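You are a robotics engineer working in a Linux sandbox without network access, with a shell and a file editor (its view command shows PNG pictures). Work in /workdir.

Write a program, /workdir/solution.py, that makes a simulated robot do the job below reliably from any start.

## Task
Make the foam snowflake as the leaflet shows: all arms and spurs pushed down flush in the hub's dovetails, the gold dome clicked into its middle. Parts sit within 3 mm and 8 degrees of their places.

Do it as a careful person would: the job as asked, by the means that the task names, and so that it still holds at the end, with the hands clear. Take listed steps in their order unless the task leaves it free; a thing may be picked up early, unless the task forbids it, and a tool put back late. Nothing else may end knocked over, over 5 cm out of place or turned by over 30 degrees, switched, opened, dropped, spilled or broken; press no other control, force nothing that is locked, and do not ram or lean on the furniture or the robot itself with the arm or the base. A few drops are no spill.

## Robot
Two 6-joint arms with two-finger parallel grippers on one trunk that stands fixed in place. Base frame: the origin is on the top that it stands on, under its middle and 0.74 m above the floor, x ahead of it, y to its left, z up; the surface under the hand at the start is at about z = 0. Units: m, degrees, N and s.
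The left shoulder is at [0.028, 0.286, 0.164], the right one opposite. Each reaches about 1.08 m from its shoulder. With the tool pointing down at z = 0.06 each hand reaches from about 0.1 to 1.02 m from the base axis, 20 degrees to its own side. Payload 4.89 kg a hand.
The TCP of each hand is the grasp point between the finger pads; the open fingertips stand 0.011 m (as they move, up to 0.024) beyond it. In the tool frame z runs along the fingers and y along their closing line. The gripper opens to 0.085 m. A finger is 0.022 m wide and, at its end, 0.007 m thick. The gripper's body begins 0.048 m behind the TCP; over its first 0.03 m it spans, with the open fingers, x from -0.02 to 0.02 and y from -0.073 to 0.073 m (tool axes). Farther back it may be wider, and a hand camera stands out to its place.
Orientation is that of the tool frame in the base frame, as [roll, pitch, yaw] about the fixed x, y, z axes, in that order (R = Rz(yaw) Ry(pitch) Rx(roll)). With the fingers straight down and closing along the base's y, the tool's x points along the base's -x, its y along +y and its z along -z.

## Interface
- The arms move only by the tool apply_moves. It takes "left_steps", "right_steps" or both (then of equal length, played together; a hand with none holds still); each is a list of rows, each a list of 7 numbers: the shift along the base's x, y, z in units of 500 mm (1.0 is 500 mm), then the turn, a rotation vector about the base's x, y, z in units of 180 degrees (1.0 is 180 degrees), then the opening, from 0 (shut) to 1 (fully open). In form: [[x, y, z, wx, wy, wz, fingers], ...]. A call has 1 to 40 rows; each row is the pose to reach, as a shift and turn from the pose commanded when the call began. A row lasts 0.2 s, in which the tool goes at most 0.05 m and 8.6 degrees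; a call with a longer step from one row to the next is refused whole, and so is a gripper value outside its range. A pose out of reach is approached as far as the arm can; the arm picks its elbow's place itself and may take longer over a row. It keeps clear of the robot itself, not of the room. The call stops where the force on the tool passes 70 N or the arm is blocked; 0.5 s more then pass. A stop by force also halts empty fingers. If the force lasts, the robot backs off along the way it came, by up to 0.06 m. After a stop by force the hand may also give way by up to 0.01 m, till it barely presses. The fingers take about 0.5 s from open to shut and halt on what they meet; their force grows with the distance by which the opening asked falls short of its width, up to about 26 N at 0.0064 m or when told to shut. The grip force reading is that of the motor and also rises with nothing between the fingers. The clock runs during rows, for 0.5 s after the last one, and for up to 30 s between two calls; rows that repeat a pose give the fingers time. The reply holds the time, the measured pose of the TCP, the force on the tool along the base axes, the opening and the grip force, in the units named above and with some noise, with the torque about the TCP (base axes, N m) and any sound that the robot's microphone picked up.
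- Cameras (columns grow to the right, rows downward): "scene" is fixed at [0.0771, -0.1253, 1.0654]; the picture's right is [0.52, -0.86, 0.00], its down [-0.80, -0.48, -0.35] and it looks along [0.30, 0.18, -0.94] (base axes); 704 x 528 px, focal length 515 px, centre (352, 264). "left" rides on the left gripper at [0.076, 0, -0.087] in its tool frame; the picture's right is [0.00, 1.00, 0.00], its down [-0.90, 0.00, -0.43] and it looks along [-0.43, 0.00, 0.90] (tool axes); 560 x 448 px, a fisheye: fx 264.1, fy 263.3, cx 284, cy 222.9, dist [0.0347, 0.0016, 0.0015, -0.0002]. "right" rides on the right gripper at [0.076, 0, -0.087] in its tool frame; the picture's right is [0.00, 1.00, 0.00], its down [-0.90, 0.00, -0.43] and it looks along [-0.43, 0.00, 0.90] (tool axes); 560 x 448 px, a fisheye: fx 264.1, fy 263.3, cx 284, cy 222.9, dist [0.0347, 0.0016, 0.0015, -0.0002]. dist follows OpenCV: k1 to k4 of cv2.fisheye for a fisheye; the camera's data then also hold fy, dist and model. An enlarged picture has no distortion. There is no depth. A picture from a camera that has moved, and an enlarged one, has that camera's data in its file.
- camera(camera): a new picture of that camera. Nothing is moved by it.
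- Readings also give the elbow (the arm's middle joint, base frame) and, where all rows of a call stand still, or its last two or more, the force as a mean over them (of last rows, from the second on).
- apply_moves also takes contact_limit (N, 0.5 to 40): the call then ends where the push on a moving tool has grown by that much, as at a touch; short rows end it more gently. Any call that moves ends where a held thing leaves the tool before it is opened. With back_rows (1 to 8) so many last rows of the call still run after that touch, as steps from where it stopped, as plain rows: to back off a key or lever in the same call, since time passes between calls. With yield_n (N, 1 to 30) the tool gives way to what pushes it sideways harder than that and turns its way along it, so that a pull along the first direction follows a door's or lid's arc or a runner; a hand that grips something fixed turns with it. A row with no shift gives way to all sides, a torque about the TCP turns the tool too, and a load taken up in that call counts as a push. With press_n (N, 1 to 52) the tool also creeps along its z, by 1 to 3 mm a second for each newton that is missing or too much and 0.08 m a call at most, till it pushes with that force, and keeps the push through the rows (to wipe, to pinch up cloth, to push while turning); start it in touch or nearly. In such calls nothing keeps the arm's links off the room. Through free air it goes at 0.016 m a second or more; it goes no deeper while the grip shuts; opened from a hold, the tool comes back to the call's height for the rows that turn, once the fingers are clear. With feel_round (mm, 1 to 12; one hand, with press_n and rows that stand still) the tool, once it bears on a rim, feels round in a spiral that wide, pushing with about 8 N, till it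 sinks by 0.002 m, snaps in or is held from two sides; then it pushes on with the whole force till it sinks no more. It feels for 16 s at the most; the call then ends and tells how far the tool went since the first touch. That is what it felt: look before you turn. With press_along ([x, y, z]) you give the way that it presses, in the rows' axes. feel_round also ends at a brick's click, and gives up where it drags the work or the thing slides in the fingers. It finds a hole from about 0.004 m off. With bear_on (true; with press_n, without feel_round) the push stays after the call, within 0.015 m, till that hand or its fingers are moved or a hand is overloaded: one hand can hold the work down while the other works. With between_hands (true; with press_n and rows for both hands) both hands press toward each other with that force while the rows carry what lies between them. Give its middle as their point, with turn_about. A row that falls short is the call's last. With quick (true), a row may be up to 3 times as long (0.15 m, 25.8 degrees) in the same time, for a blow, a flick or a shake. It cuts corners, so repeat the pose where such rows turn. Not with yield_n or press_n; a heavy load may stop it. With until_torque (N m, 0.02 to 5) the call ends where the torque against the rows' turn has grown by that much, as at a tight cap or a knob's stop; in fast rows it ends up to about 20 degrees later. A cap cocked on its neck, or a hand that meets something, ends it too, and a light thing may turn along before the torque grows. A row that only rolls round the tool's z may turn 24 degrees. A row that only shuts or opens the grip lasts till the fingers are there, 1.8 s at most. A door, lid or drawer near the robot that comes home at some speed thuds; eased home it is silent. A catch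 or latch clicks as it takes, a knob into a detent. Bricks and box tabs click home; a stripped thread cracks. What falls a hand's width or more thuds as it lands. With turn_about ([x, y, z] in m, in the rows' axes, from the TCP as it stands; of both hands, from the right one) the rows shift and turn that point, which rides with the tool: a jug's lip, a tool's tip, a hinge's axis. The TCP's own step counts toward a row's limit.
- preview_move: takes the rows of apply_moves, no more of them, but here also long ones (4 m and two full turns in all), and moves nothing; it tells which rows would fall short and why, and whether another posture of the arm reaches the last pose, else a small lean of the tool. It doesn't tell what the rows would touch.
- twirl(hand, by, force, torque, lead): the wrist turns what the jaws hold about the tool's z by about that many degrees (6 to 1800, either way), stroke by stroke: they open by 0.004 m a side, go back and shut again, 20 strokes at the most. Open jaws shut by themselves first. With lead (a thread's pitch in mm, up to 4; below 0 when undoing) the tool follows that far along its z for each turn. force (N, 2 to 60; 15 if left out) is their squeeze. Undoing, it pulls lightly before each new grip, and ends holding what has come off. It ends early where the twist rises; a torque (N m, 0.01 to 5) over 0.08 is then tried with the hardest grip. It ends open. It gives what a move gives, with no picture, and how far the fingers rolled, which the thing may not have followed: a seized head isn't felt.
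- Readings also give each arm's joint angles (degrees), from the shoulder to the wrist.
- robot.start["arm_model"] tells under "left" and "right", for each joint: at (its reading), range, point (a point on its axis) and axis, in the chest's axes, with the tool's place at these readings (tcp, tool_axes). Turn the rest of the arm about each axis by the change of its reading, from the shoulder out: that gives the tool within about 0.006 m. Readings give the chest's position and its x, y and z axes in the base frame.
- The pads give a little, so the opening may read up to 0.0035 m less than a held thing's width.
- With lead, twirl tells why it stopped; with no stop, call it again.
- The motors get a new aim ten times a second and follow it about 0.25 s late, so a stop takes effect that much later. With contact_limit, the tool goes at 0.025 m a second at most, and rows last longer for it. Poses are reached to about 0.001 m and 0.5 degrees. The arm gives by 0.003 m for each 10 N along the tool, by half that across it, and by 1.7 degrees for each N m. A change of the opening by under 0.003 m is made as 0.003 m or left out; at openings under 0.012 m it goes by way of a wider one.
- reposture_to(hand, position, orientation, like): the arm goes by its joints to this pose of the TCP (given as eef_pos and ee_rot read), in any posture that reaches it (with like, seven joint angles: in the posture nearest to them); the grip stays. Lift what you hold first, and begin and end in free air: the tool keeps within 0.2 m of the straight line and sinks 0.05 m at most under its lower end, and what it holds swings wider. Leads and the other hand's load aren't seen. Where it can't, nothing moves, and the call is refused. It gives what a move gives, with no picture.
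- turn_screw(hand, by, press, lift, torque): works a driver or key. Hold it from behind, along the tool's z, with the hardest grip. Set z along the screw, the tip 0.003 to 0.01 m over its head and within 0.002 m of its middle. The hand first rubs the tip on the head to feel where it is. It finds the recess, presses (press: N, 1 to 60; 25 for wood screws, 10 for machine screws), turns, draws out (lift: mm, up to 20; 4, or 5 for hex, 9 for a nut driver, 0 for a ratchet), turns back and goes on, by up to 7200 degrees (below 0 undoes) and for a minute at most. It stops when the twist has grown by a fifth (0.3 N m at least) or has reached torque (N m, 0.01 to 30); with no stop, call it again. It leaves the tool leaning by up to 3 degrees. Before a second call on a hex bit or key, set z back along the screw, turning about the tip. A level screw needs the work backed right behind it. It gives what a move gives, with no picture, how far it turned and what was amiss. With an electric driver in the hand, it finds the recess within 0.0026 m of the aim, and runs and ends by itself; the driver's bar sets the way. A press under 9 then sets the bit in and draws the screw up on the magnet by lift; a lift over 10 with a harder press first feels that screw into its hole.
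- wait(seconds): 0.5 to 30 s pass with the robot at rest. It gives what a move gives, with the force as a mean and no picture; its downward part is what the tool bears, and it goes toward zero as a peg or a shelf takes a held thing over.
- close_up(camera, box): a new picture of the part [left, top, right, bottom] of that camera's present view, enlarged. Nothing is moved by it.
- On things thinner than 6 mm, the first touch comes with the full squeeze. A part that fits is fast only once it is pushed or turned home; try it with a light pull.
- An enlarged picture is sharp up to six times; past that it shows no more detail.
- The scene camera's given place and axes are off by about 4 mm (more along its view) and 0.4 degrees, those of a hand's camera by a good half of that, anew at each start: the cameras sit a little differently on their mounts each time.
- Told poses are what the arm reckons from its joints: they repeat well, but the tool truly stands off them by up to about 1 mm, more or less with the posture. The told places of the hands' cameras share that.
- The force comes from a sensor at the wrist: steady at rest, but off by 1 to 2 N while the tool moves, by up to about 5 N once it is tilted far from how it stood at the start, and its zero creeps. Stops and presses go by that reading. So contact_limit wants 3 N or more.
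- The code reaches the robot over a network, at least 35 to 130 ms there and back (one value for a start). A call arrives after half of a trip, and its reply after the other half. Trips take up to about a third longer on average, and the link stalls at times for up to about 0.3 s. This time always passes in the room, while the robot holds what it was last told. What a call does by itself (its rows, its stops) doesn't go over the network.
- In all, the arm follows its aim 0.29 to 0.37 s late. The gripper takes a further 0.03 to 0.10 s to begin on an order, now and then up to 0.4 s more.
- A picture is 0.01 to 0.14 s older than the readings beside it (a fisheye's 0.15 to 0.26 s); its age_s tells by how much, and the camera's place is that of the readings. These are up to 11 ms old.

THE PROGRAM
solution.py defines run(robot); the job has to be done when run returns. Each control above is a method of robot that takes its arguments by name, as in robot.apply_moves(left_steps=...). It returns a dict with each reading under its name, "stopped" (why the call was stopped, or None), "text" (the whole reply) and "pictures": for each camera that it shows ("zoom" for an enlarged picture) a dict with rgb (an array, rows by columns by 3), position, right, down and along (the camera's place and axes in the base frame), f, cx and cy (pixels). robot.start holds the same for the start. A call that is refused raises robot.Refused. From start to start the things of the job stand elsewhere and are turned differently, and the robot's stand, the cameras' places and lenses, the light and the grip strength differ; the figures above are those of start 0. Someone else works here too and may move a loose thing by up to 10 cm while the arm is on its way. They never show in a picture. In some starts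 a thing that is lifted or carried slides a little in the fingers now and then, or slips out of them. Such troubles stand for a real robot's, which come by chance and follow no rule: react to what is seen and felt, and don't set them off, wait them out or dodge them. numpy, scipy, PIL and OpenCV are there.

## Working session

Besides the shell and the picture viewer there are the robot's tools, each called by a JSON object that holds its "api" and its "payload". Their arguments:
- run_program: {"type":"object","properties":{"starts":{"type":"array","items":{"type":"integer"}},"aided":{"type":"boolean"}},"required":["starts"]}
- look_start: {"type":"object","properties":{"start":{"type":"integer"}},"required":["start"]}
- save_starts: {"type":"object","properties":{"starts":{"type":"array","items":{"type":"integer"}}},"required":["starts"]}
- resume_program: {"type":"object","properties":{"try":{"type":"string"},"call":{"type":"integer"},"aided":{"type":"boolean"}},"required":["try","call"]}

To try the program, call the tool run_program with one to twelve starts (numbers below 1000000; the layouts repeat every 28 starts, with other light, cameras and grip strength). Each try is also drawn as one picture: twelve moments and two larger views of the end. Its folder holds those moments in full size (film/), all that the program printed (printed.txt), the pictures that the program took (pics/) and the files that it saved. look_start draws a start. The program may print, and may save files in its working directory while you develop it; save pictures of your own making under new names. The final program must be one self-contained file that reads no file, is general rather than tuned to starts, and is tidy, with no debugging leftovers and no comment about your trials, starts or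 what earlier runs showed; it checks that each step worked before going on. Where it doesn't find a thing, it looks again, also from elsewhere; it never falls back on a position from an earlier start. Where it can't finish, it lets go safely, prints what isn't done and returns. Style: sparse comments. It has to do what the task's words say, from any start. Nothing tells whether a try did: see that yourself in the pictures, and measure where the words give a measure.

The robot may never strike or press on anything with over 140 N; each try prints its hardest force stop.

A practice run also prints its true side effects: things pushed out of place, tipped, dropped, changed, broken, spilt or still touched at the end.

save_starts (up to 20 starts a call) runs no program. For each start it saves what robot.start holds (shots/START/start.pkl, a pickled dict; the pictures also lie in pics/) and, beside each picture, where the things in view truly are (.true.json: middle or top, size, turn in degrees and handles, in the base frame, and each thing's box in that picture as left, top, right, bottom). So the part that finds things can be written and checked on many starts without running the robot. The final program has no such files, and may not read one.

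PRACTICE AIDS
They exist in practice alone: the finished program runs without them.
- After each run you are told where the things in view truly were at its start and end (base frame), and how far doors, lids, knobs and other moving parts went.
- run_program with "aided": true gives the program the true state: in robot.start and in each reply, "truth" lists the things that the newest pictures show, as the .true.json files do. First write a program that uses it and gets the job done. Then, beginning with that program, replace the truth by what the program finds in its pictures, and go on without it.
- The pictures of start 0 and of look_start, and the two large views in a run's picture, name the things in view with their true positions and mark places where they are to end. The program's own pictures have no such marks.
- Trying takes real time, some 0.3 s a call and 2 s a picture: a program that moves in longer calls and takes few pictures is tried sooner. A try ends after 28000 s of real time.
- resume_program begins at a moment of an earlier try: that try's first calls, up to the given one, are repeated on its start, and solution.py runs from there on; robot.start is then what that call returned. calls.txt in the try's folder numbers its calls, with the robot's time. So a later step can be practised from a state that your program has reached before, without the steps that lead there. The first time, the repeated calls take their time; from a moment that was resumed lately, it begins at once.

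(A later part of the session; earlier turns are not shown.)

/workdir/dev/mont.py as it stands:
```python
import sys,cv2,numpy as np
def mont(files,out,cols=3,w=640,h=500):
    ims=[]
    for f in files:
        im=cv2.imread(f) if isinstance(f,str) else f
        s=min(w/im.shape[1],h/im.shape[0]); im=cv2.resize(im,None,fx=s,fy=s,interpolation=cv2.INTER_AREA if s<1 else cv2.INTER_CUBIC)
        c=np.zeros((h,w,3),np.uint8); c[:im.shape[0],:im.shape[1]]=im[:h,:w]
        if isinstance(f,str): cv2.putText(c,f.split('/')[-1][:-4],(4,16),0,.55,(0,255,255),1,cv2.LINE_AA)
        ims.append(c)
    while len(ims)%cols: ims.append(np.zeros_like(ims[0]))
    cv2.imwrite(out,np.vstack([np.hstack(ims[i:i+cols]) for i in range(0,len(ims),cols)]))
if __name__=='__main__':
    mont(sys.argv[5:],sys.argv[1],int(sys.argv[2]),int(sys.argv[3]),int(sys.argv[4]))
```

```bash
cd /workdir; cat src/e_plan.py
```

```text
# ---------------------------------------------------------------- planning

HOVER, LOOK_OPENING = 60 * MM, 45 * MM
TRAVEL_HEIGHTS = (0.095, 0.14, 0.2, 0.27, 0.34)
WIDTH = {"spur": 16 * MM, "arm": 17.7 * MM, "dome": 43 * MM}
SPUR_LENGTH = 54 * MM
TWIG_SPANS = {50.75: 53.7 * MM, 69.3: 39.4 * MM}  # by their place along an arm, in mm
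RELEASE = 8 * MM


@dataclass
class Grasp:
    tool: np.ndarray  # in the part's frame, once the fingers are shut
    width: float
    opening: float
    roll: float = 0  # about the part's length, when it is put down
    skew: np.ndarray = field(default_factory=lambda: np.eye(4))  # how the fingers turn the part as they shut

    def on(self, part):
        return part.at @ self.skew @ self.tool


@dataclass
class Plan:
    hand: Hand
    part: Part
    grasp: Grasp
    goal: np.ndarray
    slot: int = None


def lifted(tool):
    return shift(z=15 * MM) @ backed(tool, 35 * MM)


def pinch(frame, width, slack, roll=0):
    """A grasp that comes down the frame's z, closes along its y, and has the fingertips at its origin."""
    return Grasp(frame @ shift(z=fingertip(width - 4 * MM)) @ FLIP, width, width + slack * MM, roll)


def leaning_pinch(x, z, yaw, pitch, askew, width, slack, base=np.eye(4), roll=0):
    """Like pinch, leaning so that the pads' lower corner stays at the height z."""
    z += 11 * abs(np.sin(np.radians(pitch))) + (width / MM / 2 + slack / 2 + 7) * abs(np.sin(np.radians(askew))) / 2
    return pinch(base @ shift(x * MM, 0, z * MM) @ turn("ZYX", (yaw, pitch, askew)), width, slack, roll)


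def bite(grasp, sides):
    """How far both pads reach past the part, given as points on each of its two sides."""
    x, _, z = np.moveaxis(apply(inv(grasp.tool), sides), -1, 0)
    return np.where(np.abs(x) < 10.5 * MM, fingertip(grasp.width - 4 * MM) - z, -1).max(1).min()


@functools.lru_cache(maxsize=None)
def fitting_grasps(kind):
    """Grasps from which the camera sees the part's tail or peg go in."""
    if kind == "dome":
        return [leaning_pinch(0, 3, yaw, 0, 0, WIDTH[kind], slack) for slack in (18, 9) for yaw in range(0, 360, 15)]
    places = {"spur": (18, 22), "arm": (20, 22)}[kind]
    return [leaning_pinch(x, z, 0, 0, 0, WIDTH[kind], slack) for z in (-7, -3) for slack in (14, 9) for x in places]


# End-to-end grasps of a spur on its side, which lay it flat as the hand leans over.
TURNING_GRASPS = [pinch(shift(13 * MM) @ turn("XZY", (-90, 90 * way, 25)) @ shift(-5 * MM, 0, -3.8 * MM),
                        SPUR_LENGTH, 14, roll if way < 0 else 180 - roll)
                  for roll in (10, 22) for way in (-1, 1)]


@functools.lru_cache(maxsize=None)
def ranked_grasps(kind, on_side):
    """All grasps that can take a part elsewhere, each with a measure of its risk."""
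    places = {"spur": (18, 10, 24), "arm": (20, 10, 0), "dome": [0]}[kind]
    yaws = range(0, 360, 30) if kind == "dome" else (0, 180)
    width, top, low, base, roll = WIDTH[kind], THICK / 2, -7, np.eye(4), 0
    if kind == "dome":
        top, low = Dome.SKIRT + 5 * MM, 3
    if on_side:
        width, top, low, base, roll = THICK, WIDTH[kind] / 2, -5, turn("x", -90), 90 if kind == "spur" else 55
    rims = [[[x * (kind != "dome"), side * width / 2, top] for x in np.arange(-16, 17) * MM] for side in (-1, 1)]
    styles = [(0, up, slack, -2 * slack) for up in (0, 4) for slack in (14, 9)]
    styles += [(skew, 0, 12 + abs(skew) / 2, 1.5 * abs(skew) - 20) for skew in (-30, -15, 15, 30) if kind != "dome"]
    ranked = []
    for x, yaw, pitch, askew in itertools.product(places, yaws, range(-48, 49, 12), range(-24, 25, 8)):
        for skew, up, slack, risk in styles:
            grasp = leaning_pinch(x, low + up, yaw, pitch, askew, width, slack, base, roll)
            pivot = base @ shift(x * MM)
            grasp.skew = pivot @ turn("z", skew) @ inv(pivot)
            depth = bite(grasp, apply(pivot, rims))
            risk += 10 * places.index(x) + 4 * up + abs(pitch) + (8 if skew else 4) * abs(askew)
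            if depth > (4.5 * MM if skew else 0):
                ranked.append((risk + 60 * (depth < 4.5 * MM), grasp))
    if kind == "spur":
        for yaw, pitch, aside, deeper in itertools.product((-90, 90), range(-54, 55, 6), range(-6, 7, 3), (0, 2)):
            frame = base @ shift(y=aside * MM)
            grasp = leaning_pinch(13, low - on_side - deeper, yaw, pitch, 0, SPUR_LENGTH, 14, frame, roll)
            if bite(grasp, [[[40 * MM, 0, 0]], [[-14 * MM, 0, 0]]]) > 1.5 * MM:
                ranked.append((abs(pitch) + 3 * abs(aside) + 5 * deeper, grasp))
    if kind == "arm" and not on_side:
        for (x, span), yaw, pitch, askew in itertools.product(TWIG_SPANS.items(), yaws, range(-54, 55, 6), (0, -8, 8)):
            for aside in (0, -4, 4):
                grasp = leaning_pinch(x + aside, low, yaw, pitch, askew, span, 12)
                if bite(grasp, [[[x * MM, side * span / 2, z * MM] for z in range(11)] for side in (-1, 1)]) > 4.5 * MM:
                    ranked.append((40 + abs(pitch) + 4 * abs(askew) + 3 * abs(aside), grasp))
    return ranked


def moving_grasps(part):
    ranked = sorted(ranked_grasps(part.kind, part.on_side), key=lambda item: item[0] - tilt(item[1].on(part)) / 2)
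    return (TURNING_GRASPS if part.on_side and part.kind == "spur" else []) + [grasp for _, grasp in ranked]


class Planner:
    def __init__(self, world, hands):
        self.world, self.hands = world, hands
        self.failed = []  # tool poses that did not lead to a hold

    def hands_for(self, point):
        return sorted(self.hands, key=lambda hand: np.linalg.norm(point - hand.base))

    def can_take(self, hand, part, grasp, margin=1.5 * MM):
        tool = grasp.on(part)
        if any(np.less(gap_between(tool, other), (6 * MM, 10)).all() for other in self.failed):
            return False
        wide = max(grasp.opening, LOOK_OPENING)
        return (all(hand.reaches(at, wide) for at in (tool, backed(tool, HOVER), lifted(tool)))
                and self.world.room(hand, tool, grasp.width, part) > margin
                and all(self.world.room(hand, backed(tool, back), grasp.opening) > margin
                        for back in (0, 12 * MM, 25 * MM, HOVER)))

    def can_leave(self, hand, part, grasp, goal):
        tool = goal @ grasp.tool
        return (hand.reaches(tool, grasp.opening) and hand.reaches(lifted(tool), grasp.opening)
                and self.world.room(hand, tool, grasp.width + RELEASE, part) > 1.5 * MM)

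    def lies_free(self, part):
        others = self.world.near(part.middle, 0.06, part)
        return not others or distances(apply(shift(z=12 * MM) @ part.at, part.shape.hull), others).min() > -2 * MM

    def in_the_way(self, slot, without=None):
        """The loose parts that lie where this slot's part, or the fingers that bring it, have to go."""
        kind = kind_of(slot)
        grasp = fitting_grasps(kind)[0]
        fingers = apply(grasp.tool, finger_points(round((grasp.width + RELEASE) / MM)))
        pts = apply(self.world.seat(slot), np.r_[SHAPES[kind].hull, fingers])
        return [part for part in self.world.loose
                if part is not without and distances(pts, [(part.shape, part.at)]).min() < 4 * MM]

    def serves(self, hand, slot):
        return slot == DOME_SLOT or hand.reaches(self.world.seat(slot) @ shift(20 * MM) @ FLIP)

    def fittings(self, hand, part):
        """Ways for this hand to put the part straight into the hub."""
        grasps = (grasp for grasp in fitting_grasps(part.kind) if not part.on_side and self.can_take(hand, part, grasp))
        for grasp in itertools.islice(grasps, 3):
            start = hand.posture(grasp.on(part))[5]
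            goals = [(slot, self.world.seat(slot) @ turn("z", yaw)) for slot in self.world.free_slots(part.kind)
                     for yaw in (range(0, 360, 30) if slot == DOME_SLOT else [0])]
            goals.sort(key=lambda goal: (sum(self.serves(h, goal[0]) for h in self.hands),
                                         abs(hand.posture(goal[1] @ grasp.tool)[5] - start)))
            for slot, goal in goals:
                if self.can_leave(hand, part, grasp, goal) and not self.in_the_way(slot, part):
                    yield Plan(hand, part, grasp, goal, slot)

    def is_handy(self, part):
        """Can some hand go on with a part that lies like this?"""
        slots = self.world.free_slots(part.kind)
        grasps = TURNING_GRASPS if part.on_side else fitting_grasps(part.kind)[:24 if part.kind == "dome" else 1]
        return any(self.can_take(hand, part, grasp, 2 * MM) for grasp in grasps for hand in self.hands
                   if part.on_side or not slots or any(self.serves(hand, slot) for slot in slots))

    def free_places(self, hand, part, grasp, near):
        """Poses to put a part down in, on the board and outside the flake."""
        world = self.world
        spots = np.array(list(itertools.product(np.arange(-0.12, 0.2, 0.02), np.arange(-0.37, 0.38, 0.02), [0.022])))
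        spots = apply(world.kit, spots)
        others = [*world.things(part), (DOME_HOLDER, world.kit), *world.leaflet()]
        edges = np.concatenate([apply(at, shape.hull[::3]) for shape, at in others])
        space = np.array([np.linalg.norm(edges - spot, axis=1).min() for spot in spots])
        space = np.minimum(space, np.linalg.norm(spots - world.hub[:3, 3], axis=1) - FLAKE_RADIUS)
        cost = np.linalg.norm(spots - near, axis=1) - 5 * np.minimum(space, 0.08)
        for spot in [spots[i] for i in np.argsort(cost) if space[i] > 30 * MM][:120]:
            for yaw in range(0, 360, 30):
                at = level(*spot, yaw) @ turn("x", grasp.roll) @ shift(*-part.shape.middle)
                tips = apply(at @ grasp.tool, finger_points(round(grasp.width / MM)))
                at = shift(z=BOARD - min(apply(at, part.shape.hull)[:, 2].min(), tips[:, 2].min() - 2 * MM)) @ at
                pts = apply(at, part.shape.hull)
                if (world.over_board(pts, 5 * MM).all()
                        and np.linalg.norm(pts - world.hub[:3, 3], axis=1).min() > FLAKE_RADIUS + 5 * MM
                        and self.can_leave(hand, part, grasp, at) and distances(pts, others).min() > 12 * MM):
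                    yield at

    def removals(self, part):
        """Ways to put a part where it can be taken properly."""
        grasps = moving_grasps(part)
        for hand in self.hands_for(part.middle):
            for grasp in itertools.islice((g for g in grasps if self.can_take(hand, part, g)), 60):
                places = self.free_places(hand, part, grasp, part.middle)
                handy = (at for at in places if self.is_handy(self.landing(part, grasp, at)))
                for at in itertools.islice(handy, 1):
                    yield Plan(hand, part, grasp, at)

    @staticmethod
    def landing(part, grasp, at):
        """The part as it will lie when let go in this pose."""
        if grasp.roll == 90 or part.kind == "dome":
            return Part(part.kind, at, part.moves + 1)
        return Part(part.kind, level(*at[:2, 3], BOARD + THICK / 2, heading(at)), part.moves + 1)

    def plans(self, kind, active):
        """What could be done next, the best first."""
        world = self.world
        loose = [part for part in world.loose if self.lies_free(part)]
        blocking = [part for slot in world.free_slots(kind) for part in self.in_the_way(slot)]
        wanted = sorted((part for part in loose if part.kind == kind),
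                        key=lambda part: (part not in blocking, self.hands_for(part.middle)[0] is not active,
                                          np.linalg.norm(part.middle - world.hub[:3, 3])))
        for choice in (0, 1):
            for part in wanted:
                yield from itertools.islice(self.fittings(self.hands_for(part.middle)[choice], part), 3)
        neighbours = [part for part in loose for other in world.loose
                      if other.kind == kind and np.linalg.norm(part.middle - other.middle) < 0.1]
        for part in sorted(dict.fromkeys(blocking + wanted + neighbours),
                           key=lambda part: part.moves + 2.5 * (part not in blocking + wanted)):
            if part in loose:
                yield from itertools.islice(self.removals(part), 25)

    def route(self, hand, start, goal, opening, load=None):
        """The lowest clear way between two poses; `load` is a held part with its pose in the hand."""
        part, held = load or (None, None)
        obstacles = self.world.fixtures() + self.world.things(part)

        def clear(at):
            return (self.world.room(hand, at, opening, part) > 8 * MM and hand.self_room(at, opening) > 45 * MM
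                    and (not load or distances(apply(at @ held, part.shape.hull), obstacles).min() > 10 * MM))

        for height in TRAVEL_HEIGHTS:
            up, over = (backed(at, max(height - at[2, 3], 0) / max(-at[2, 2], 0.5)) for at in (start, goal))
            sweep = hand.sweep(up, over)
            if all(map(clear, sweep[:-1])):
                rise = [up, up] if up[2, 3] > start[2, 3] + 5 * MM else []
                return rise + sweep + ([over, goal] if over[2, 3] > goal[2, 3] else [])
        raise Setback("there is no free way for the hand")
```

```bash
cd /workdir; cat src/f_job.py
```

```text
# ---------------------------------------------------------------- the job

MOST_STEPS, MOST_SETBACKS = 100, 15
COARSE, FINE = (5, 3, 1.5, 0.7, 0.3), (2, 1, 0.5, 0.3)
HUB_SPREAD = spread(10, [3, 3, 10])

# Places to look from: x, y to the hand's own side of the hub, z, and the hand's turn to that side.
LOOKOUTS = [(0.29, 0.08, 0.24, 0), (0.33, 0.32, 0.24, 0), (0.49, 0.28, 0.26, 0)]
MORE_LOOKOUTS = [(0.26, 0.0, 0.2, -50), (0.33, 0.2, 0.18, -30), (0.35, 0.48, 0.22, 30), (0.42, 0.12, 0.25, 110),
                 (0.5, 0.42, 0.24, 120)]


@dataclass
class Load:
    part: Part
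    grasp: Grasp
    held: np.ndarray  # the part's pose in the tool frame
    sight: np.ndarray = None  # the camera's line of sight to it, likewise

    def hangs_lower(self, distance):
        """Corrects the part's distance from the camera by the height at which it was felt to touch."""
        self.held = shift(*(self.sight * np.clip(distance, -6 * MM, 6 * MM) / self.sight[2])) @ self.held


def in_slot(error, aside=3 * MM, height=16 * MM, lean=10):
    """Is a part that is so far off its seated pose in its slot, if perhaps not down?"""
    return np.linalg.norm(error[:2, 3]) < aside and -5 * MM < error[2, 3] < height and tilt(error) < lean


class Job:
    def __init__(self, robot):
        self.robot = robot
        readings = dict(robot.wait(seconds=0.5))
        self.hands = [Hand(robot, name, readings) for name in ("right", "left")]
        self.active = None
        self.world = World()
        self.planner = Planner(self.world, self.hands)
        self.home = set()  # the slots whose part is known to be down
        self.rechecked = set()
        self.doubtful = []

    # ------------------------------------------------------------ getting about

    def travel(self, hand, goal, opening=None, rest=3):
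        wide = max(hand.gap, hand.opening if opening is None else opening)
        load = hand.load and (hand.load.part, hand.load.held)
        hand.go(self.planner.route(hand, hand.at, goal, wide, load), opening, rest)

    def park(self, hand):
        goal = shift(0.35, 0.6 * hand.side, 0.34) @ FLIP
        if gap_between(hand.at, goal)[0] > 0.02:
            self.travel(hand, goal, rest=0)

    def use(self, hand):
        for other in self.hands:
            if other is not hand:
                self.park(other)
        self.active = hand

    def visit(self, hand, goal, opening):
        """Goes to a place to look from, if the arm can."""
        self.use(hand)
        if not (hand.reaches(goal) and self.world.room(hand, goal, opening) > 8 * MM
                and hand.can_follow(self.planner.route(hand, hand.at, goal, opening))):
            return False
        self.travel(hand, goal, opening)
        return True

    def lookouts(self, hand, places):
        middle = 0.05 if self.world.kit is None else self.world.kit[1, 3]
        for x, y, z, yaw in places:
            if self.visit(hand, level(x, middle + y * hand.side, z, yaw * hand.side) @ FLIP, 0):
                yield hand.picture()

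    # ------------------------------------------------------------ looking

    def fit_hub(self, view, reaches=FINE, others=()):
        world, shape = self.world, SHAPES["hub"]
        others = [*world.placed(), *others]
        at, quality = fit(view, shape, world.hub, reaches, (world.hub, HUB_SPREAD), others)
        if quality < 0.7:
            for _, guess in search(view, shape, [world.hub @ turn("z", yaw) for yaw in (-4, 0, 4)], 22, 2):
                other, score = fit(view, shape, guess, COARSE, (guess, HUB_SPREAD), others)
                if score > quality + 0.1:
                    at, quality = other, score
        log("   hub", pp(at), tr("hub", at), "%.2f" % quality)  #D
        if quality > 0.45:
            world.hub = at
        return quality > 0.45

    def spot_hub(self, hand, wide):
        world, shape = self.world, SHAPES["hub"]
        if world.hub is not None and self.fit_hub(hand.close_up(apply(world.hub, shape.hull)), COARSE):
            return True
        facing = 0 if world.hub is None else heading(world.hub)
        for x, y, _ in TopView(wide, world.leaflet()).bright_discs():
            guesses = [level(x, y, BOARD + THICK / 2, facing + yaw) for yaw in range(-30, 30, 4)]
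            found = search(wide, shape, guesses, 25, 3)
            if found and found[0][0] > 0.3:
                view = hand.close_up(apply(found[0][1], shape.hull))
                results = [fit(view, shape, guess, COARSE, (guess, HUB_SPREAD)) for _, guess in found]
                at, quality = max(results, key=lambda result: result[1])
                log("hub found", pp(at), "%.2f %.2f" % (found[0][0], quality))  #D
                if quality > 0.45:
                    world.hub = at
                    if world.kit is None:
                        world.kit = level(*at[:2, 3], 0, heading(at))
                    return True
        return False

    def find_hub(self):
        for hand in self.hands:
            for wide in self.lookouts(hand, [(0.36, 0.06, 0.24, 0), *MORE_LOOKOUTS[:2], (0.42, -0.05, 0.3, 0)]):
                if self.spot_hub(hand, wide):
                    return
        raise Setback("the hub is not to be seen")

    def calibrate(self, hand):
        """Finds how the camera sits from two opposite looks at the hub."""
        seen = []
        for yaw in (-70, 110):
            goal = level(*self.world.hub[:2, 3], 0.12, -yaw * hand.side) @ shift(0.035) @ FLIP
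            if not self.visit(hand, goal, FULL_OPENING):
                return
            view = hand.close_up(apply(self.world.hub, 1.1 * SHAPES["hub"].hull))
            if not self.fit_hub(view, COARSE):
                raise Setback("the hub is not where it was")
            seen.append(self.world.hub[:3, 3])
        centre = np.r_[np.mean(seen, axis=0)[:2], BOARD + THICK / 2]
        error = view.at[:3, :3].T @ (centre - seen[-1])
        log("mount", hand.name, error * 1000)  #D
        if np.linalg.norm(error) > 20 * MM:
            raise Setback("two looks at the hub do not agree")
        hand.mount, hand.calibrated = shift(*error), True
        self.world.hub = moved_to(self.world.hub, centre)
        self.world.kit = level(*centre[:2], 0, (heading(self.world.kit) + heading(self.world.hub)) / 2)

    def seat_error(self, view, slot, reaches):
        """Where the part in a slot is, in the frame that it should have, and how well it was seen."""
        world, shape, seat = self.world, SHAPES[kind_of(slot)], self.world.seat(slot)
        others = [(SHAPES["hub"], world.hub), *world.placed(slot)]
        prior = seat, spread([1, 1, 4], 0.5 if slot == DOME_SLOT else 3)
        results = []
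        for rise in (0, 5 * MM, 11 * MM):
            results.append(fit(view, shape, seat @ shift(z=rise), reaches, prior, others))
            if results[-1][1] > 0.8:
                break
        at, quality = max(results, key=lambda result: result[1])
        log("   seat", slot, pp(inv(seat) @ at), tr(kind_of(slot), at) if quality > 0.5 else "", "%.2f" % quality)  #D
        return inv(seat) @ at, quality

    def review_slots(self, hand, wide):
        """Notes which slots hold a part, and which of those parts are not down."""
        world = self.world
        for slot in range(13):
            shape, seat = SHAPES[kind_of(slot)], world.seat(slot)
            if slot not in world.seated and self.seat_error(wide, slot, FINE)[1] < 0.4:
                continue
            error, quality = self.seat_error(hand.close_up(apply(seat, shape.hull)), slot, FINE)
            if quality > (0.4 if slot in world.seated else 0.7) and in_slot(error):
                world.seated.add(slot)
                if error[2, 3] > (5 if slot in self.rechecked else 2.5) * MM:
                    self.home.discard(slot)
                    self.rechecked.add(slot)
            else:
                world.seated.discard(slot)
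                self.home.discard(slot)

    def review(self):
        for search_first in (self.world.hub is None, True):
            if search_first:
                self.find_hub()
            hand = self.active
            if self.visit(hand, shift(*self.world.hub[:2, 3], 0.25) @ shift(0.05) @ FLIP, FULL_OPENING):
                wide = hand.picture()
                if self.spot_hub(hand, wide):
                    if hand.calibrated and np.linalg.norm((self.world.hub - self.world.kit)[:2, 3]) > 2.5 * MM:
                        self.world.kit = level(*self.world.hub[:2, 3], 0, heading(self.world.hub))
                    return self.review_slots(hand, wide)
        raise Setback("the hub is not to be seen from above")

    def identify(self, hand, wide, kind, spot, reach=35):
        """Looks closely for a part of this kind near the spot, and notes it."""
        world, shape = self.world, SHAPES[kind]
        known = world.near(spot, 0.12)
        best, quality, view = None, 0, None
        for rank, guesses in enumerate(ways_to_lie(kind, spot)):
            found = [at for score, at in search(wide, shape, guesses, reach, 6, known) if score > 0.25]
            if not found:
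                continue
            if view is None or not view.inside(view.project(apply(found[0], shape.hull))).all():
                around = Box((-50, -50, -10), (50, 50, 10)).hull * (1 if kind == "arm" else 0.7)
                view = hand.close_up(apply(found[0], shape.middle) + around)
            for guess in found:
                prior = guess, spread(15, 0.5 if kind == "dome" and tilt(guess) < 3 else 25)
                at, score = fit(view, shape, guess, COARSE, prior)
                if score > quality + 0.05 * (rank > 0) and self.is_plausible(kind, at) and colour_fits(view, kind, at):
                    best, quality = world.settled(kind, at, view.eye), score
            if quality > 0.8:
                break
        log("identify", kind, spot * 1000, "%.2f" % quality, "" if best is None else pp(best @ shift(*shape.middle)) + tr(kind, best))  #D
        if quality > 0.75:
            world.loose.append(Part(kind, best))
        elif quality > 0.55:
            self.doubtful.append((quality, Part(kind, best)))

    def is_plausible(self, kind, at):
        world, shape = self.world, SHAPES[kind]
        overlap = distances(apply(at, shape.hull), world.things()) < -2 * MM
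        duplicate = any(np.linalg.norm(apply(at, shape.middle) - apply(where, other.middle)) < 14 * MM
                        for other, where in world.things() if other is shape)
        return -8 * MM < world.height_over_ground(shape, at) < 35 * MM and overlap.mean() < 0.15 and not duplicate

    def missing(self):
        return [kind for kind in SLOTS
                if len(self.world.free_slots(kind)) > sum(part.kind == kind for part in self.world.loose)]

    def scan(self, hand, wide):
        world = self.world
        for _ in range(2):
            count = len(world.loose)
            for kind, spot in TopView(wide, world.things() + world.leaflet()).blobs():
                x, y, _ = apply(inv(world.kit), spot)
                off_robot = min(np.linalg.norm(spot - other.base) for other in self.hands) > 0.085 and spot[0] > -0.02
                if kind in self.missing() and off_robot and x < 0.38 and abs(y) < 0.58:
                    self.identify(hand, wide, kind, spot)
            if len(world.loose) == count:
                break

    def scan_flake(self, hand, wide):
        """Looks for parts that lie on or against the flake, where their colour does not stand out."""
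        for kind in self.missing():
            for x, y in [(0, 0), *(0.08 * turn("z", a)[:2, 0] for a in range(0, 360, 60))]:
                if kind in self.missing():
                    self.identify(hand, wide, kind, apply(self.world.hub, [x, y, 15 * MM]), 48)

    def survey(self):
        """Finds the hub, what is in it, and all loose parts."""
        world = self.world
        world.loose, self.doubtful = [], []
        self.review()
        for hand in self.hands:
            if not hand.calibrated:
                self.calibrate(hand)
        for places in (LOOKOUTS, MORE_LOOKOUTS):
            for hand in sorted(self.hands, key=lambda hand: hand is not self.active):
                for place in places:
                    for wide in self.lookouts(hand, [place] if self.missing() else []):
                        self.scan(hand, wide)
                        if place is MORE_LOOKOUTS[0]:
                            self.scan_flake(hand, wide)
        for _, part in sorted(self.doubtful, key=lambda item: -item[0]):
            if part.kind in self.missing() and self.is_plausible(part.kind, part.at):
                log("note doubtful", part.kind)  #D
                world.loose.append(part)
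        log("survey", sorted(world.seated), [p.kind for p in world.loose], "missing", self.missing())  #D

    def look_again(self, hand, part):
        """Updates a loose part's pose from close by."""
        view = hand.close_up(apply(part.at, part.shape.hull))
        view.blockers += self.world.leaflet()
        prior = part.at, spread(8, 0.5 if part.kind == "dome" and tilt(part.at) < 3 else 10)
        at, quality = fit(view, part.shape, part.at, COARSE, prior, self.world.near(part.middle, 0.05, part))
        log("   again", part.kind, pp(inv(part.at) @ at), tr(part.kind, at), "%.2f" % quality)  #D
        unmoved = np.less(gap_between(part.at, at), (5 * MM, 5)).all() and colour_fits(view, part.kind, at)
        if quality > (0.45 if unmoved else 0.65):
            part.at = self.world.settled(part.kind, at, view.eye)
            return
        self.world.loose.remove(part)
        wide = hand.picture()
        self.identify(hand, wide, part.kind, part.middle)
        self.scan(hand, wide)
        if part.kind in self.missing():
            raise Setback(f"the {part.kind} is not where it was")

    def inspect(self, part):
        for hand, yaw in itertools.product(self.planner.hands_for(part.middle), (0, 90, -90, 180)):
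            if self.visit(hand, level(*part.middle, yaw) @ shift(0.035, 0, 0.09) @ FLIP, FULL_OPENING):
                return self.look_again(hand, part)

    def fit_load(self, view, shape, hand):
        """The held part's pose, also if it has slid or swung between the pads, and how well it was seen."""
        world, load = self.world, hand.load
        guess, others = hand.at @ load.held, [(SHAPES["hub"], world.hub)]
        slack = spread(4, 1) if load.part.kind == "dome" else spread([4, 1, 4], [0.7, 4, 0.7])

        def evidence(result):
            return (result[1] - 0.25) * len(view.visible_edges(shape, result[0], others)[0])

        near = fit(view, shape, guess, (3, *FINE), (guess, slack), others)
        if near[1] > 0.7:
            return near
        pivot = inv(load.held) @ shift(z=10 * MM)
        swung = [guess @ pivot @ turn("y", angle) @ inv(pivot) for angle in range(-30, 31, 6)]
        found = search(view, shape, swung, 14, 5, world.near(guess[:3, 3], 0.05, load.part))
        far = [fit(view, shape, start, COARSE, (start, slack * 2), others) for _, start in found]
        far = [result for result in far if abs((inv(guess) @ result[0])[1, 3]) < 2.5 * MM
               and result[1] > near[1] + 0.12 and evidence(result) > 1.2 * evidence(near)]
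        return max(far, key=evidence, default=near)

    def look_at_load(self, hand, slot, needed=0.42):
        """Measures the held part and the hub in one picture."""
        world, load = self.world, hand.load
        kind, shape, guess = load.part.kind, load.part.shape, hand.at @ load.held
        hub = SHAPES["hub"].hull
        if kind != "dome":
            shape = shape.squashed(min((hand.gap + 0.2 * MM) / load.grasp.width, 1))
            hub = apply(turn("z", 30 * slot), [[0, -0.04, 0.01], [0, 0.04, 0.01]])
        view = hand.close_up(np.r_[apply(guess, shape.hull[shape.hull[:, 0] < 45 * MM]), apply(world.hub, hub)])
        at, quality = self.fit_load(view, shape, hand)
        log("   load", pp(inv(guess) @ at), tr(kind, at), "%.2f" % quality)  #D
        if quality < needed:
            raise Setback(f"the {kind} is not to be seen in the fingers")
        if not self.fit_hub(view, (3, *FINE), [(shape, at)]):
            raise Setback("the hub is not where it was")
        # Depth rests on the width of squashed foam. Its error shows whenever the part has not slid across the view.
        change, sight = at[:3, 3] - guess[:3, 3], unit(at[:3, 3] - view.eye)
        if abs(change @ unit(np.cross(sight, at[:3, 1]))) < 1.5 * MM and gap_between(guess, at)[1] < 4:
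            hand.depth_errors[kind] = change @ sight
        load.held = inv(hand.at) @ shift(*(-sight * hand.depth_errors[kind])) @ at
        load.sight = hand.at[:3, :3].T @ sight

    # ------------------------------------------------------------ handling

    def take(self, hand, part, grasp):
        tool = grasp.on(part)
        hand.go([backed(tool, 30 * MM)], grasp.opening, rest=0)
        stopped = all(hand.follow([tool], step=5 * MM, limit=5) for _ in range(2))
        if stopped or gap_between(hand.at, tool)[0] > 3 * MM:
            self.planner.failed.append(tool)
            raise Setback("the fingers met something on their way down")
        hand.grip(0)
        if not 0.4 * grasp.width < hand.gap < grasp.width + 3 * MM:
            self.planner.failed.append(tool)
            hand.grip(grasp.opening)
            raise Setback(f"the {part.kind} is not between the fingers")
        held = inv(hand.at) @ part.at @ grasp.skew
        nominal = inv(grasp.tool)
        hand.load = Load(part, grasp, moved_to(nominal, [held[0, 3], nominal[1, 3], held[2, 3]]))
        way_out = [shift(z=15 * MM) @ hand.aim, lifted(hand.aim)]
        hand.go(way_out if hand.can_follow(way_out) else [backed(hand.aim, HOVER)])
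        self.check_load(hand)

    @staticmethod
    def check_load(hand):
        if hand.gap < 0.4 * hand.load.grasp.width:
            raise Setback(f"the {hand.load.part.kind} slipped out of the fingers")

    def release(self, hand):
        """Opens a little and draws the fingers off the part."""
        hand.grip(hand.load.grasp.width + RELEASE)
        self.world.loose = [part for part in self.world.loose if part is not hand.load.part]
        hand.load = None
        hand.follow([backed(hand.aim, 35 * MM)], step=15 * MM, rest=0)
        hand.grip(max(hand.opening, 50 * MM))

    def put_down(self, hand, goal):
        load = hand.load
        tool = goal @ inv(load.held)
        self.travel(hand, lifted(tool), rest=0)
        self.check_load(hand)
        hand.follow([shift(z=15 * MM) @ tool, tool], step=4 * MM, limit=4)
        self.release(hand)
        self.world.loose.append(self.planner.landing(load.part, load.grasp, goal))

    def line_up(self, hand, slot, target):
        """Brings the held part to a pose given in the hub's frame, by what the camera shows."""
        for _ in range(4):
            hand.go([self.world.hub @ target @ inv(hand.load.held)], rest=2)
            self.check_load(hand)
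            self.look_at_load(hand, slot)
            error = untwist(inv(self.world.hub @ target) @ hand.aim @ hand.load.held)
            log("   error", error * [1e3, 1e3, 1e3, 57.3, 57.3, 57.3])  #D
            if (np.abs(error) < spread([0.8, 0.6, 1.2], 1.5)).all():
                return

    def insert(self, hand, slot, goal):
        world, load = self.world, hand.load
        kind, seat = load.part.kind, inv(world.hub) @ goal
        depth = Dome.PEG if slot == DOME_SLOT else THICK

        def tool(height, nudge=0.0):
            return world.hub @ seat @ shift(nudge, 0, height) @ inv(load.held)

        def lower(path, step, limit):
            """Lowers the part. Returns the height at which it bears on something, or None."""
            stopped = hand.follow(path, step=step, rest=2, limit=limit)
            self.check_load(hand)
            push = hand.force[2] - free
            if stopped or push > 3.5 or hand.at[2, 3] > path[-1][2, 3] + 1.5 * MM:
                return hand.at[2, 3] - tool(0)[2, 3] + push * 0.1 * MM

        self.travel(hand, tool(depth + 30 * MM), rest=0)
        for nudge in np.array([0, 0, 0.8, -0.8]) * MM:
            self.check_load(hand)
            hand.go([tool(depth + 14 * MM)], rest=2)
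            free = hand.force[2]
            self.look_at_load(hand, slot)
            short = next((height for height in np.arange(0, 7, 1.5) * MM
                          if world.room(hand, tool(height), load.grasp.width + RELEASE, load.part) > 0), None)
            if short is None or not hand.reaches(tool(short)):
                raise Setback(f"the {kind} has slid too far in the fingers")
            self.line_up(hand, slot, seat @ shift(nudge, 0, depth + 2.5 * MM))
            height = lower([tool(depth + 2 * MM, nudge), tool(0.65 * depth, nudge)], 1.2 * MM, 10)
            if height is None:
                height = lower([tool(short + (0.5 if slot == DOME_SLOT else -0.6) * MM)], 2.5 * MM, 8)
                if height is None or height < 0.6 * depth:
                    break
            log("note blocked %.1f" % ((height - depth) * 1000))  #D
            load.hangs_lower(height - depth + 0.8 * MM)
        else:
            raise Setback(f"the {kind} does not enter the hub")
        if slot != DOME_SLOT and height is not None and 1.5 * MM < height < 6 * MM:
            log("note bottomed %.1f" % (height * 1000))  #D
            load.hangs_lower(height)
            hand.follow([tool(0.3 * MM)], step=0.6 * MM, limit=5)
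        self.look_at_load(hand, slot, needed=0.3)
        error = inv(world.hub @ seat) @ hand.at @ load.held
        log("   in", pp(error))  #D
        if not in_slot(error, 5 * MM, depth - 3 * MM, 18):
            raise Setback(f"the {kind} has not gone into the hub")
        self.release(hand)
        world.seated.add(slot)

    def press(self, hand, slot, force):
        """Pushes the part in a slot down with the fingertips. Returns how far above its seat they were stopped."""
        top = Dome.SKIRT + Dome.CAP if slot == DOME_SLOT else THICK / 2
        spot = apply(self.world.seat(slot), [0, 0, top + fingertip(0)])
        tool = level(*spot, heading(hand.at) + 180) @ FLIP
        hand.go([shift(z=30 * MM) @ tool], 6 * MM * (kind_of(slot) == "arm"), rest=2)
        free = hand.force[2]
        hand.follow([shift(z=-14 * MM) @ tool], step=2 * MM, limit=force)
        height = hand.at[2, 3] - tool[2, 3] + (hand.force[2] - free) * 0.25 * MM
        log("note felt %.1f" % (height * 1000))  #D
        hand.follow([shift(z=40 * MM) @ tool], rest=0)
        hand.grip(50 * MM)
        return height

    def stand_over(self, slot):
        """The hand that now hovers where it sees the slot."""
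        seat = self.world.seat(slot)
        if self.active and np.linalg.norm((self.active.at[:3, 3] - apply(seat, [0.02, 0, 0.05]))) < 0.035:
            return self.active
        for hand, yaw in itertools.product(self.planner.hands_for(seat[:3, 3]), (0, 40, -40)):
            if self.visit(hand, seat @ turn("z", yaw) @ shift(0.02, 0, 0.06) @ FLIP, 50 * MM):
                return hand
        raise Setback("no hand gets over the hub")

    def finish(self, slot):
        """Sees to it that a part that is in its slot is flush, and that the dome has clicked."""
        hand, shape = self.stand_over(slot), SHAPES[kind_of(slot)]
        latched, felt_down = slot != DOME_SLOT or "snap" in hand.heard, False
        for force in (18, 28, 36, None):
            seat = self.world.seat(slot)
            view = hand.close_up(np.r_[apply(seat, shape.hull), apply(self.world.hub, SHAPES["hub"].hull)])
            if not self.fit_hub(view):
                raise Setback("the hub is not where it was")
            error, quality = self.seat_error(view, slot, FINE)
            if quality < 0.5 or not in_slot(error):
                break
            proud = (apply(error, shape.middle) - shape.middle)[2]
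            most, steepest = (4.5 * MM, 7) if felt_down else (1.5 * MM, 5)
            if latched and proud < most and tilt(error) < steepest:
                self.home.add(slot)
                return
            if force:
                felt_down = self.press(hand, slot, force + 6 * (slot == DOME_SLOT)) < 1.6 * MM
                latched = latched or "snap" in hand.heard or force > 30
        self.world.seated.discard(slot)
        raise Setback(f"the {kind_of(slot)} does not sit in the hub")

    def let_go(self, hand):
        """Sets down whatever the hand holds, and gets the hand clear."""
        hand.follow([backed(hand.at, max(2 * MM, 0.085 - hand.at[2, 3]))], step=15 * MM)
        load = hand.load
        if load and hand.gap > 3 * MM:
            here = apply(hand.at @ load.held, load.part.shape.middle)
            for goal in itertools.islice(self.planner.free_places(hand, load.part, load.grasp, here), 0, 60, 5):
                try:
                    if hand.can_follow(self.planner.route(hand, hand.at, goal @ inv(load.held), hand.gap)):
                        return self.put_down(hand, goal)
                except (Setback, self.robot.Refused):
                    if hand.gap < 3 * MM:
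                        break
            else:
                hand.follow([moved_to(hand.at, [*hand.at[:2, 3], 0.03])], step=3 * MM, limit=3)
                return self.release(hand)
        hand.load = None

    # ------------------------------------------------------------ the order of work

    def is_workable(self, plan):
        hand, grasp = plan.hand, plan.grasp
        self.use(hand)
        pick, place = grasp.on(plan.part), plan.goal @ grasp.tool
        try:
            there = self.planner.route(hand, hand.at, backed(pick, HOVER), max(grasp.opening, LOOK_OPENING))
            across = self.planner.route(hand, lifted(pick), lifted(place), grasp.width, (plan.part, inv(grasp.tool)))
        except Setback:
            return False
        return hand.can_follow(there[::-3][::-1] + [pick] + across[::-3][::-1] + [place, backed(place, 35 * MM)])

    def choose(self, kind):
        """The best workable plan; where there is none, the parts are measured from closer by."""
        for part in [None, *(part for part in self.world.loose if part.kind == kind)]:
            if part in self.world.loose:
                self.inspect(part)
            plan = next(filter(self.is_workable, self.planner.plans(kind, self.active)), None)
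            if plan:
                return plan
        self.planner.failed.clear()
        raise Setback(f"no {kind} is to be had")

    def step(self, kind):
        plan = self.choose(kind)
        hand, part, grasp = plan.hand, plan.part, plan.grasp
        log("PLAN", hand.name, part.kind, pp(part.at @ shift(*part.shape.middle)), "slot", plan.slot, "lean %.0f" % (180 - tilt(grasp.on(part))), "roll", grasp.roll, "w %.0f skew %.0f" % (grasp.width * 1000, gap_between(np.eye(4), grasp.skew)[1]), "" if plan.slot is not None else pp(plan.goal))  #D
        before = part.at
        self.travel(hand, backed(grasp.on(part), HOVER), max(grasp.opening, LOOK_OPENING))
        self.planner.failed.append(grasp.on(part))  # until the part is seen to lie as planned
        self.look_again(hand, part)
        distance, angle = gap_between(before, part.at)
        if part not in self.world.loose or distance > 10 * MM or angle > 12:
            return
        self.planner.failed.pop()
        if not self.planner.can_take(hand, part, grasp, 0):
            return
        self.take(hand, part, grasp)
        if plan.slot is None:
            self.put_down(hand, plan.goal)
        else:
            hand.heard = ""
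            self.insert(hand, plan.slot, plan.goal)

    def build(self):
        world, known, setbacks = self.world, False, 0
        for _ in range(MOST_STEPS):
            try:
                if not known:
                    if self.active:
                        self.let_go(self.active)
                    self.survey()
                    known = True
                if world.seated - self.home:
                    self.finish(min(world.seated - self.home))
                elif world.next_kind():
                    self.step(world.next_kind())
                else:
                    self.review()
                    if len(self.home) == 13:
                        return
                    known = world.next_kind() is None
            except (Setback, self.robot.Refused, ValueError) as why:
                print(f"Looking again: {why}.")
                log("SETBACK", why)  #D
                known, setbacks = False, setbacks + 1
                if setbacks == MOST_SETBACKS:
                    return

    def leave(self):
        for hand in sorted(self.hands, key=lambda hand: hand is not self.active):
            for action in [self.let_go] * (hand is self.active) + [self.park]:
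                try:
                    action(hand)
                except (Setback, self.robot.Refused) as why:
                    print(f"The {hand.name} hand did not get clear: {why}.")


def run(robot):
    job = Job(robot)
    try:
        job.build()
    finally:
        undone = Counter(kind_of(slot) for slot in range(13) if slot not in job.home)
        if undone:
            print("Not done, still to be seated:", ", ".join(f"{count} {kind}" for kind, count in undone.items()))
        else:
            print("The snowflake is complete.")
        job.leave()
```

```bash
cd /workdir; cp dev/final_032.py solution.py; ls /tmp/domes.pkl; for f in t24 t25 t26 t27; do echo "--- $f"; cat dev/$f.py; done; cat dev/lib.py; cat dev/build.py
```

```text
/tmp/domes.pkl
--- t24
from lib import *
import re
# all dome pictures with a true tilt, from the logs
def cases(runs):
    for d in runs:
        n=None
        for l in open(d+'/log.txt'):
            w=l.split()
            if len(w)>2 and w[1]=='pic': n=int(w[2])
            m=re.search(r'(identify|again) dome.*TRUE \[(.*?)\] yaw (\S+) tilt (\S+)',l)
            if m: yield d,n,np.array(m.group(2).split(),float)*MM,float(m.group(3)),float(m.group(4)),m.group(1)
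if __name__=='__main__':
    C=list(cases(sorted(glob.glob('runs/0[23]*/'))if 0 else [d for d in sorted(glob.glob('runs/0[123]*')) if glob.glob(d+'/log.txt')]))
    print(Counter(int(c[4]) for c in C))
    pickle.dump(C,open('/tmp/domes.pkl','wb'))
    U=[c for c in C if c[4]>120]; print(len(U))
    sel=[U[i] for i in np.linspace(0,len(U)-1,12).astype(int)]
    mont([load(c[0],c[1]).rgb[:,:,::-1] for c in sel],'/tmp/m.png',4,380,380)
--- t25
from lib import *
C=pickle.load(open('/tmp/domes.pkl','rb')); S=SHAPES['dome']
C=list({(c[0],c[1]):c for c in C}.values())
sel=[c for c in C if c[4]>120][::2]+[c for c in C if 20<c[4]<120]+[c for c in C if c[4]<20][::4]
part=int(sys.argv[1]); R=[]
for d,n,p,yaw,tl,what in sel[part::2]:
    v=load(d,n)
    if not v.inside(v.project(p)): continue
    out=[]
    for g in ways_to_lie('dome',p+[.002,-.002,0]):
        f=[a for s,a in search(v,S,g,12,6)]
        r=[fit(v,S,a,COARSE,(a,spread(15,.5 if tilt(a)<3 else 25))) for a in f]
        at,q=max(r,key=lambda r:r[1],default=(np.eye(4),0)); out.append((q,tilt(at),np.linalg.norm(apply(at,[0,0,.006])-p)*1000))
    R.append((tl,d,n,out))
pickle.dump(R,open(f'/tmp/r{part}.pkl','wb'))
--- t26
import pickle,numpy as np
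np.set_printoptions(precision=2,suppress=True,linewidth=200)
R=pickle.load(open('/tmp/r0.pkl','rb'))+pickle.load(open('/tmp/r1.pkl','rb'))
for nm,lo,hi in(('over',120,181),('lean',20,120),('up',-1,20)):
    A=np.array([r[3] for r in R if lo<r[0]<hi]); print(nm,len(A))
    for k,g in enumerate(('over','up','lean')): print('  ',g,'q',np.percentile(A[:,k,0],[0,10,50,90,100]),'tilt',np.percentile(A[:,k,1],[0,10,50,90,100]),'err',np.percentile(A[:,k,2],[50,90,100]))
print([(r[1][5:],r[2],np.round(np.array(r[3])[:,0],2).tolist()) for r in R if r[0]>120 and r[3][0][0]<.8])
--- t27
from lib import *
C={(c[0][5:],c[1]):c for c in pickle.load(open('/tmp/domes.pkl','rb'))}; S=SHAPES['dome']; ims=[]
for k in [('031_start138',133),('031_start138',296),('037_start356',110),('037_start356',189),('037_start356',334),('037_start356',396),('037_start356',492),('037_start356',226),('037_start356',254),('037_start356',296),('037_start356',191),('031_start138',216)]:
    d,n,p,*_=C[k]; v=load(d,n); g=next(ways_to_lie('dome',p))
    r=[fit(v,S,a,COARSE,(a,spread(15,25))) for s,a in search(v,S,g,12,6)]
    at,q=max(r,key=lambda r:r[1]); print(k,'%.2f'%q,round(tilt(at)),apply(at,[0,0,.006])*1000-p*1000,C[k][-1])
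    c=v.project(p); s=int(v.pixels_per_m(p)*.03); im=draw(v,[(S,at)],2 if s<150 else 1); z=2 if s<150 else 1
    x,y=(c*z).astype(int); s*=z; ims.append(im[max(y-s,0):y+s,max(x-s,0):x+s])
mont(ims,'/tmp/m.png',4,380,380)
import sys,glob,pickle,time,json
sys.path.insert(0,'/workdir/dev')
for _f in sorted(glob.glob('/workdir/src/*.py')): exec(compile(open(_f).read(),_f,'exec'))
from mont import mont
np.set_printoptions(precision=2,suppress=True,linewidth=160)
def L(f): return pickle.load(open(f,'rb'))
def draw(view,items,s=1,others=()):
    im=cv2.resize(view.rgb[:,:,::-1],None,fx=s,fy=s,interpolation=cv2.INTER_CUBIC)
    for k,(shape,at) in enumerate(items):
        o=[x for j,x in enumerate(items) if j!=k]+list(others)
        pts,t=view.visible_edges(shape,at,o)
        if len(pts)==0: continue
        uv,n,off,w=view.find_edges(at,pts,t,3)
        ok=((w>.1)&(abs(off)<1.3)).any(1)
        for p,g in zip(uv,ok): cv2.circle(im,tuple(np.round(((p+.5)*s-.5)*16).astype(int).tolist()),20,(0,200,0) if g else (0,0,255),-1,cv2.LINE_AA,4)
    return im
def pp(m): 
    return f"{m[:3,3]*1000} rpy {Rotation.from_matrix(m[:3,:3]).as_euler('xyz',degrees=True)}"
def log(*a): print(*a)
def keep(*a): pass
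def load(d,n):
    p=L(f'{d}/p{n:03d}.pkl'); boxes=[*finger_boxes(max(round(p["gap"]/MM)-2,0)),PALM]
    return View(p,p['mount'],[(b,p['tool']) for b in boxes])
def tr(*a): return ''
import sys,glob,re
final='final' in sys.argv
extra=[a for a in sys.argv[1:] if a.endswith('.py')]
src=''.join(open(f).read() for f in sorted(glob.glob('/workdir/src/*.py')))
if final:
    src=''.join(l for l in src.splitlines(True) if not l.rstrip().endswith('#D'))
else:
    src+='\n'+open('/workdir/dev/dbg.py').read()+''.join('\n'+open(f).read() for f in extra)
open('/workdir/solution.py','w').write(src)
compile(src,'solution.py','exec'); print(len(src.splitlines()),'lines')
```

```bash
cd /workdir; cat dev/dropdome.py; cat dev/dbg.py; ls runs | tail -30
```

```text
# dev only: open the fingers at a random moment of some carries
_rng = np.random.default_rng(); _left = [6]; _arm = [False]
_steps, _travel = Hand.steps, Job.travel
def _dsteps(self, rows):
    out = _steps(self, rows)
    if _arm[0] and len(rows) > 6:
        _arm[0] = False
        r = out[self.name + "_steps"]; k = int(len(r) * _rng.uniform(0.2, 0.95)) - 1
        for row in r[k:k + 3]: row[6] = 0.75
        log("note DROP", self.load.part.kind)
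    return out
def _dtravel(self, hand, goal, opening=None, rest=3):
    if hand.load and _left[0] and _rng.random() < (1 if hand.load.part.kind == "dome" else 0):
        _left[0] -= 1; _arm[0] = True
        _travel(self, hand, goal, opening, 3); _arm[0] = False
        hand.grip(0); self.check_load(hand)
    else:
        _travel(self, hand, goal, opening, rest)
Hand.steps, Job.travel = _dsteps, _dtravel
import pickle, time
np.set_printoptions(precision=2, suppress=True, linewidth=200)
LOG = open('log.txt', 'w', buffering=1)
_n = [0]; _t0 = time.time(); _rt = [0]; KEEP = [True]
def log(*a): print('%4.0f' % _rt[0], *a, file=LOG)
def pp(m): return f"{m[:3,3]*1000} rpy {Rotation.from_matrix(m[:3,:3]).as_euler('xyz',degrees=True)}"
def logmove(h, to, r):
    _rt[0] = r.get('t', 0)
    extra = [l for l in r['text'].split('\n') if l.startswith('heard')]
    log('   mv', h.name[0], h.at[:3, 3] * 1000, 'err', untwist(inv(to) @ h.at) * [1e3, 1e3, 1e3, 57.3, 57.3, 57.3], 'F', h.force, 'gap %.1f' % (h.gap * 1000), (r['stopped'] or '')[:90], *extra)
def keep(h, pic):
    _n[0] += 1
    p = dict(pic); p['tool'] = h.at; p['gap'] = h.gap; p['mount'] = h.mount
    pickle.dump(p, open('p%03d.pkl' % _n[0], 'wb'))
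    log('   pic', _n[0], h.name[0], pic['rgb'].shape[:2])
TRUTH = [[]]
class _Spy:
    def __init__(s, r): s._r = r
    def __getattr__(s, n):
        a = getattr(s._r, n)
        if n == 'Refused' or not callable(a): return a
        def f(**k):
            out = a(**k)
            if out.get('truth'): TRUTH[0] = out['truth']['things'] if isinstance(out['truth'], dict) else out['truth']
            return out
        return f
def tr(kind, at):
    c = [t for t in TRUTH[0] if t['name'].endswith(kind)]
    if not c: return ''
    m = apply(at, SHAPES[kind].middle if kind != 'dome' else [0, 0, .006])
    t = min(c, key=lambda t: np.linalg.norm(t['centre'] - m))
    return 'TRUE %s yaw %.0f tilt %.0f seen-true %s' % (np.array(t['centre']) * 1000, t['yaw'], t['tilt'], (m - t['centre']) * 1000)
_run = run
def run(robot): return _run(_Spy(robot))
031_start138
032_start280
032_start281
032_start282
032_start283
032_start284
032_start285
032_start286
032_start287
032_start288
032_start289
032_start290
032_start291
033_start287
033_start291
034_start312
034_start313
035_start315
035_start323
035_start325
035_start335
036_start323
037_start336
037_start338
037_start343
037_start346
037_start348
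037_start356
037_start359
037_start361
```

```bash
cd /workdir; time python dev/t27.py; python dev/t26.py
```

```text
('031_start138', 133) 0.69 161 [-4.2  -0.16  5.91] identify
('031_start138', 296) 0.68 161 [-4.32 -0.44  5.83] identify
('037_start356', 110) 0.58 161 [-8.1   7.62  7.01] identify
('037_start356', 189) 0.72 159 [-1.44  0.19  3.08] identify
('037_start356', 334) 0.30 175 [-2.67  0.2   1.28] again
('037_start356', 396) 0.63 161 [-2.65  0.26  2.26] identify
('037_start356', 492) 0.29 175 [-2.84  0.19  1.73] again
('037_start356', 226) 0.36 164 [0.45 0.87 2.99] again
('037_start356', 254) 0.68 163 [-0.45 -0.47  2.38] again
('037_start356', 296) 0.30 175 [-2.89  0.16  1.04] again
('037_start356', 191) 0.75 161 [-2.02  2.18  2.19] again
('031_start138', 216) 0.74 161 [-0.38  0.45  2.49] again
over 55
   over q [0.29 0.45 0.73 0.8  0.84] tilt [158.27 160.87 161.1  164.63 176.19] err [ 3.51  7.22 13.28]
   up q [0.14 0.24 0.32 0.52 0.75] tilt [0.01 0.02 0.04 0.12 0.25] err [ 2.87 26.2  38.22]
   lean q [0.35 0.53 0.7  0.83 0.98] tilt [11.11 19.76 53.29 93.24 96.09] err [ 4.6  8.  12.5]
lean 18
   over q [0.25 0.3  0.38 0.5  0.6 ] tilt [136.29 137.37 156.29 163.56 169.9 ] err [ 9.58 14.21 17.74]
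   up q [0.25 0.28 0.35 0.63 0.73] tilt [0.01 0.02 0.04 0.11 0.21] err [ 2.64  9.26 23.15]
   lean q [0.59 0.68 0.86 0.97 0.98] tilt [21.78 26.96 34.79 59.76 99.05] err [3.42 5.29 8.72]
up 87
   over q [0.   0.33 0.38 0.5  0.58] tilt [  0.   143.77 159.68 163.32 176.69] err [ 13.06  23.94 525.4 ]
   up q [0.67 0.79 0.93 1.   1.  ] tilt [0.02 0.06 0.14 0.32 0.49] err [2.78 4.08 6.73]
   lean q [0.47 0.55 0.8  1.   1.  ] tilt [  0.12   0.45  14.53  87.93 107.62] err [ 4.13 15.08 25.41]
[('031_start138', 93, [0.78, 0.33, 0.83]), ('031_start138', 113, [0.75, 0.33, 0.82]), ('031_start138', 133, [0.69, 0.4, 0.84]), ('031_start138', 153, [0.7, 0.35, 0.8]), ('031_start138', 173, [0.73, 0.31, 0.82]), ('031_start138', 193, [0.7, 0.36, 0.79]), ('031_start138', 199, [0.77, 0.51, 0.7]), ('031_start138', 219, [0.78, 0.23, 0.7]), ('031_start138', 239, [0.76, 0.25, 0.66]), ('031_start138', 259, [0.75, 0.33, 0.72]), ('031_start138', 279, [0.75, 0.27, 0.69]), ('031_start138', 299, [0.75, 0.27, 0.67]), ('031_start138', 319, [0.79, 0.23, 0.7]), ('037_start356', 110, [0.58, 0.61, 0.72]), ('037_start356', 189, [0.73, 0.75, 0.98]), ('037_start356', 217, [0.68, 0.52, 0.69]), ('037_start356', 223, [0.72, 0.14, 0.65]), ('037_start356', 229, [0.75, 0.32, 0.72]), ('037_start356', 271, [0.68, 0.63, 0.84]), ('037_start356', 334, [0.29, 0.29, 0.48]), ('037_start356', 369, [0.69, 0.35, 0.74]), ('037_start356', 396, [0.63, 0.38, 0.35]), ('037_start356', 431, [0.69, 0.4, 0.75]), ('037_start356', 451, [0.69, 0.42, 0.67]), ('037_start356', 492, [0.37, 0.27, 0.69]), ('031_start138', 96, [0.74, 0.31, 0.72]), ('031_start138', 116, [0.74, 0.3, 0.71]), ('031_start138', 136, [0.76, 0.23, 0.66]), ('031_start138', 156, [0.76, 0.24, 0.66]), ('031_start138', 176, [0.74, 0.3, 0.68]), ('031_start138', 196, [0.72, 0.36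, 0.63]), ('031_start138', 216, [0.74, 0.19, 0.56]), ('031_start138', 236, [0.7, 0.3, 0.78]), ('031_start138', 256, [0.72, 0.31, 0.8]), ('031_start138', 276, [0.73, 0.3, 0.83]), ('031_start138', 296, [0.68, 0.42, 0.79]), ('031_start138', 316, [0.72, 0.32, 0.8]), ('037_start356', 73, [0.78, 0.4, 0.76]), ('037_start356', 191, [0.75, 0.24, 0.7]), ('037_start356', 220, [0.73, 0.39, 0.48]), ('037_start356', 226, [0.35, 0.3, 0.51]), ('037_start356', 254, [0.68, 0.66, 0.93]), ('037_start356', 296, [0.3, 0.28, 0.65]), ('037_start356', 331, [0.7, 0.4, 0.71]), ('037_start356', 372, [0.32, 0.3, 0.48]), ('037_start356', 393, [0.62, 0.25, 0.56]), ('037_start356', 434, [0.73, 0.53, 0.65]), ('037_start356', 454, [0.29, 0.33, 0.4]), ('037_start356', 489, [0.69, 0.39, 0.73])]
real	0m2.106s
user	0m2.062s
sys	0m0.149s
```

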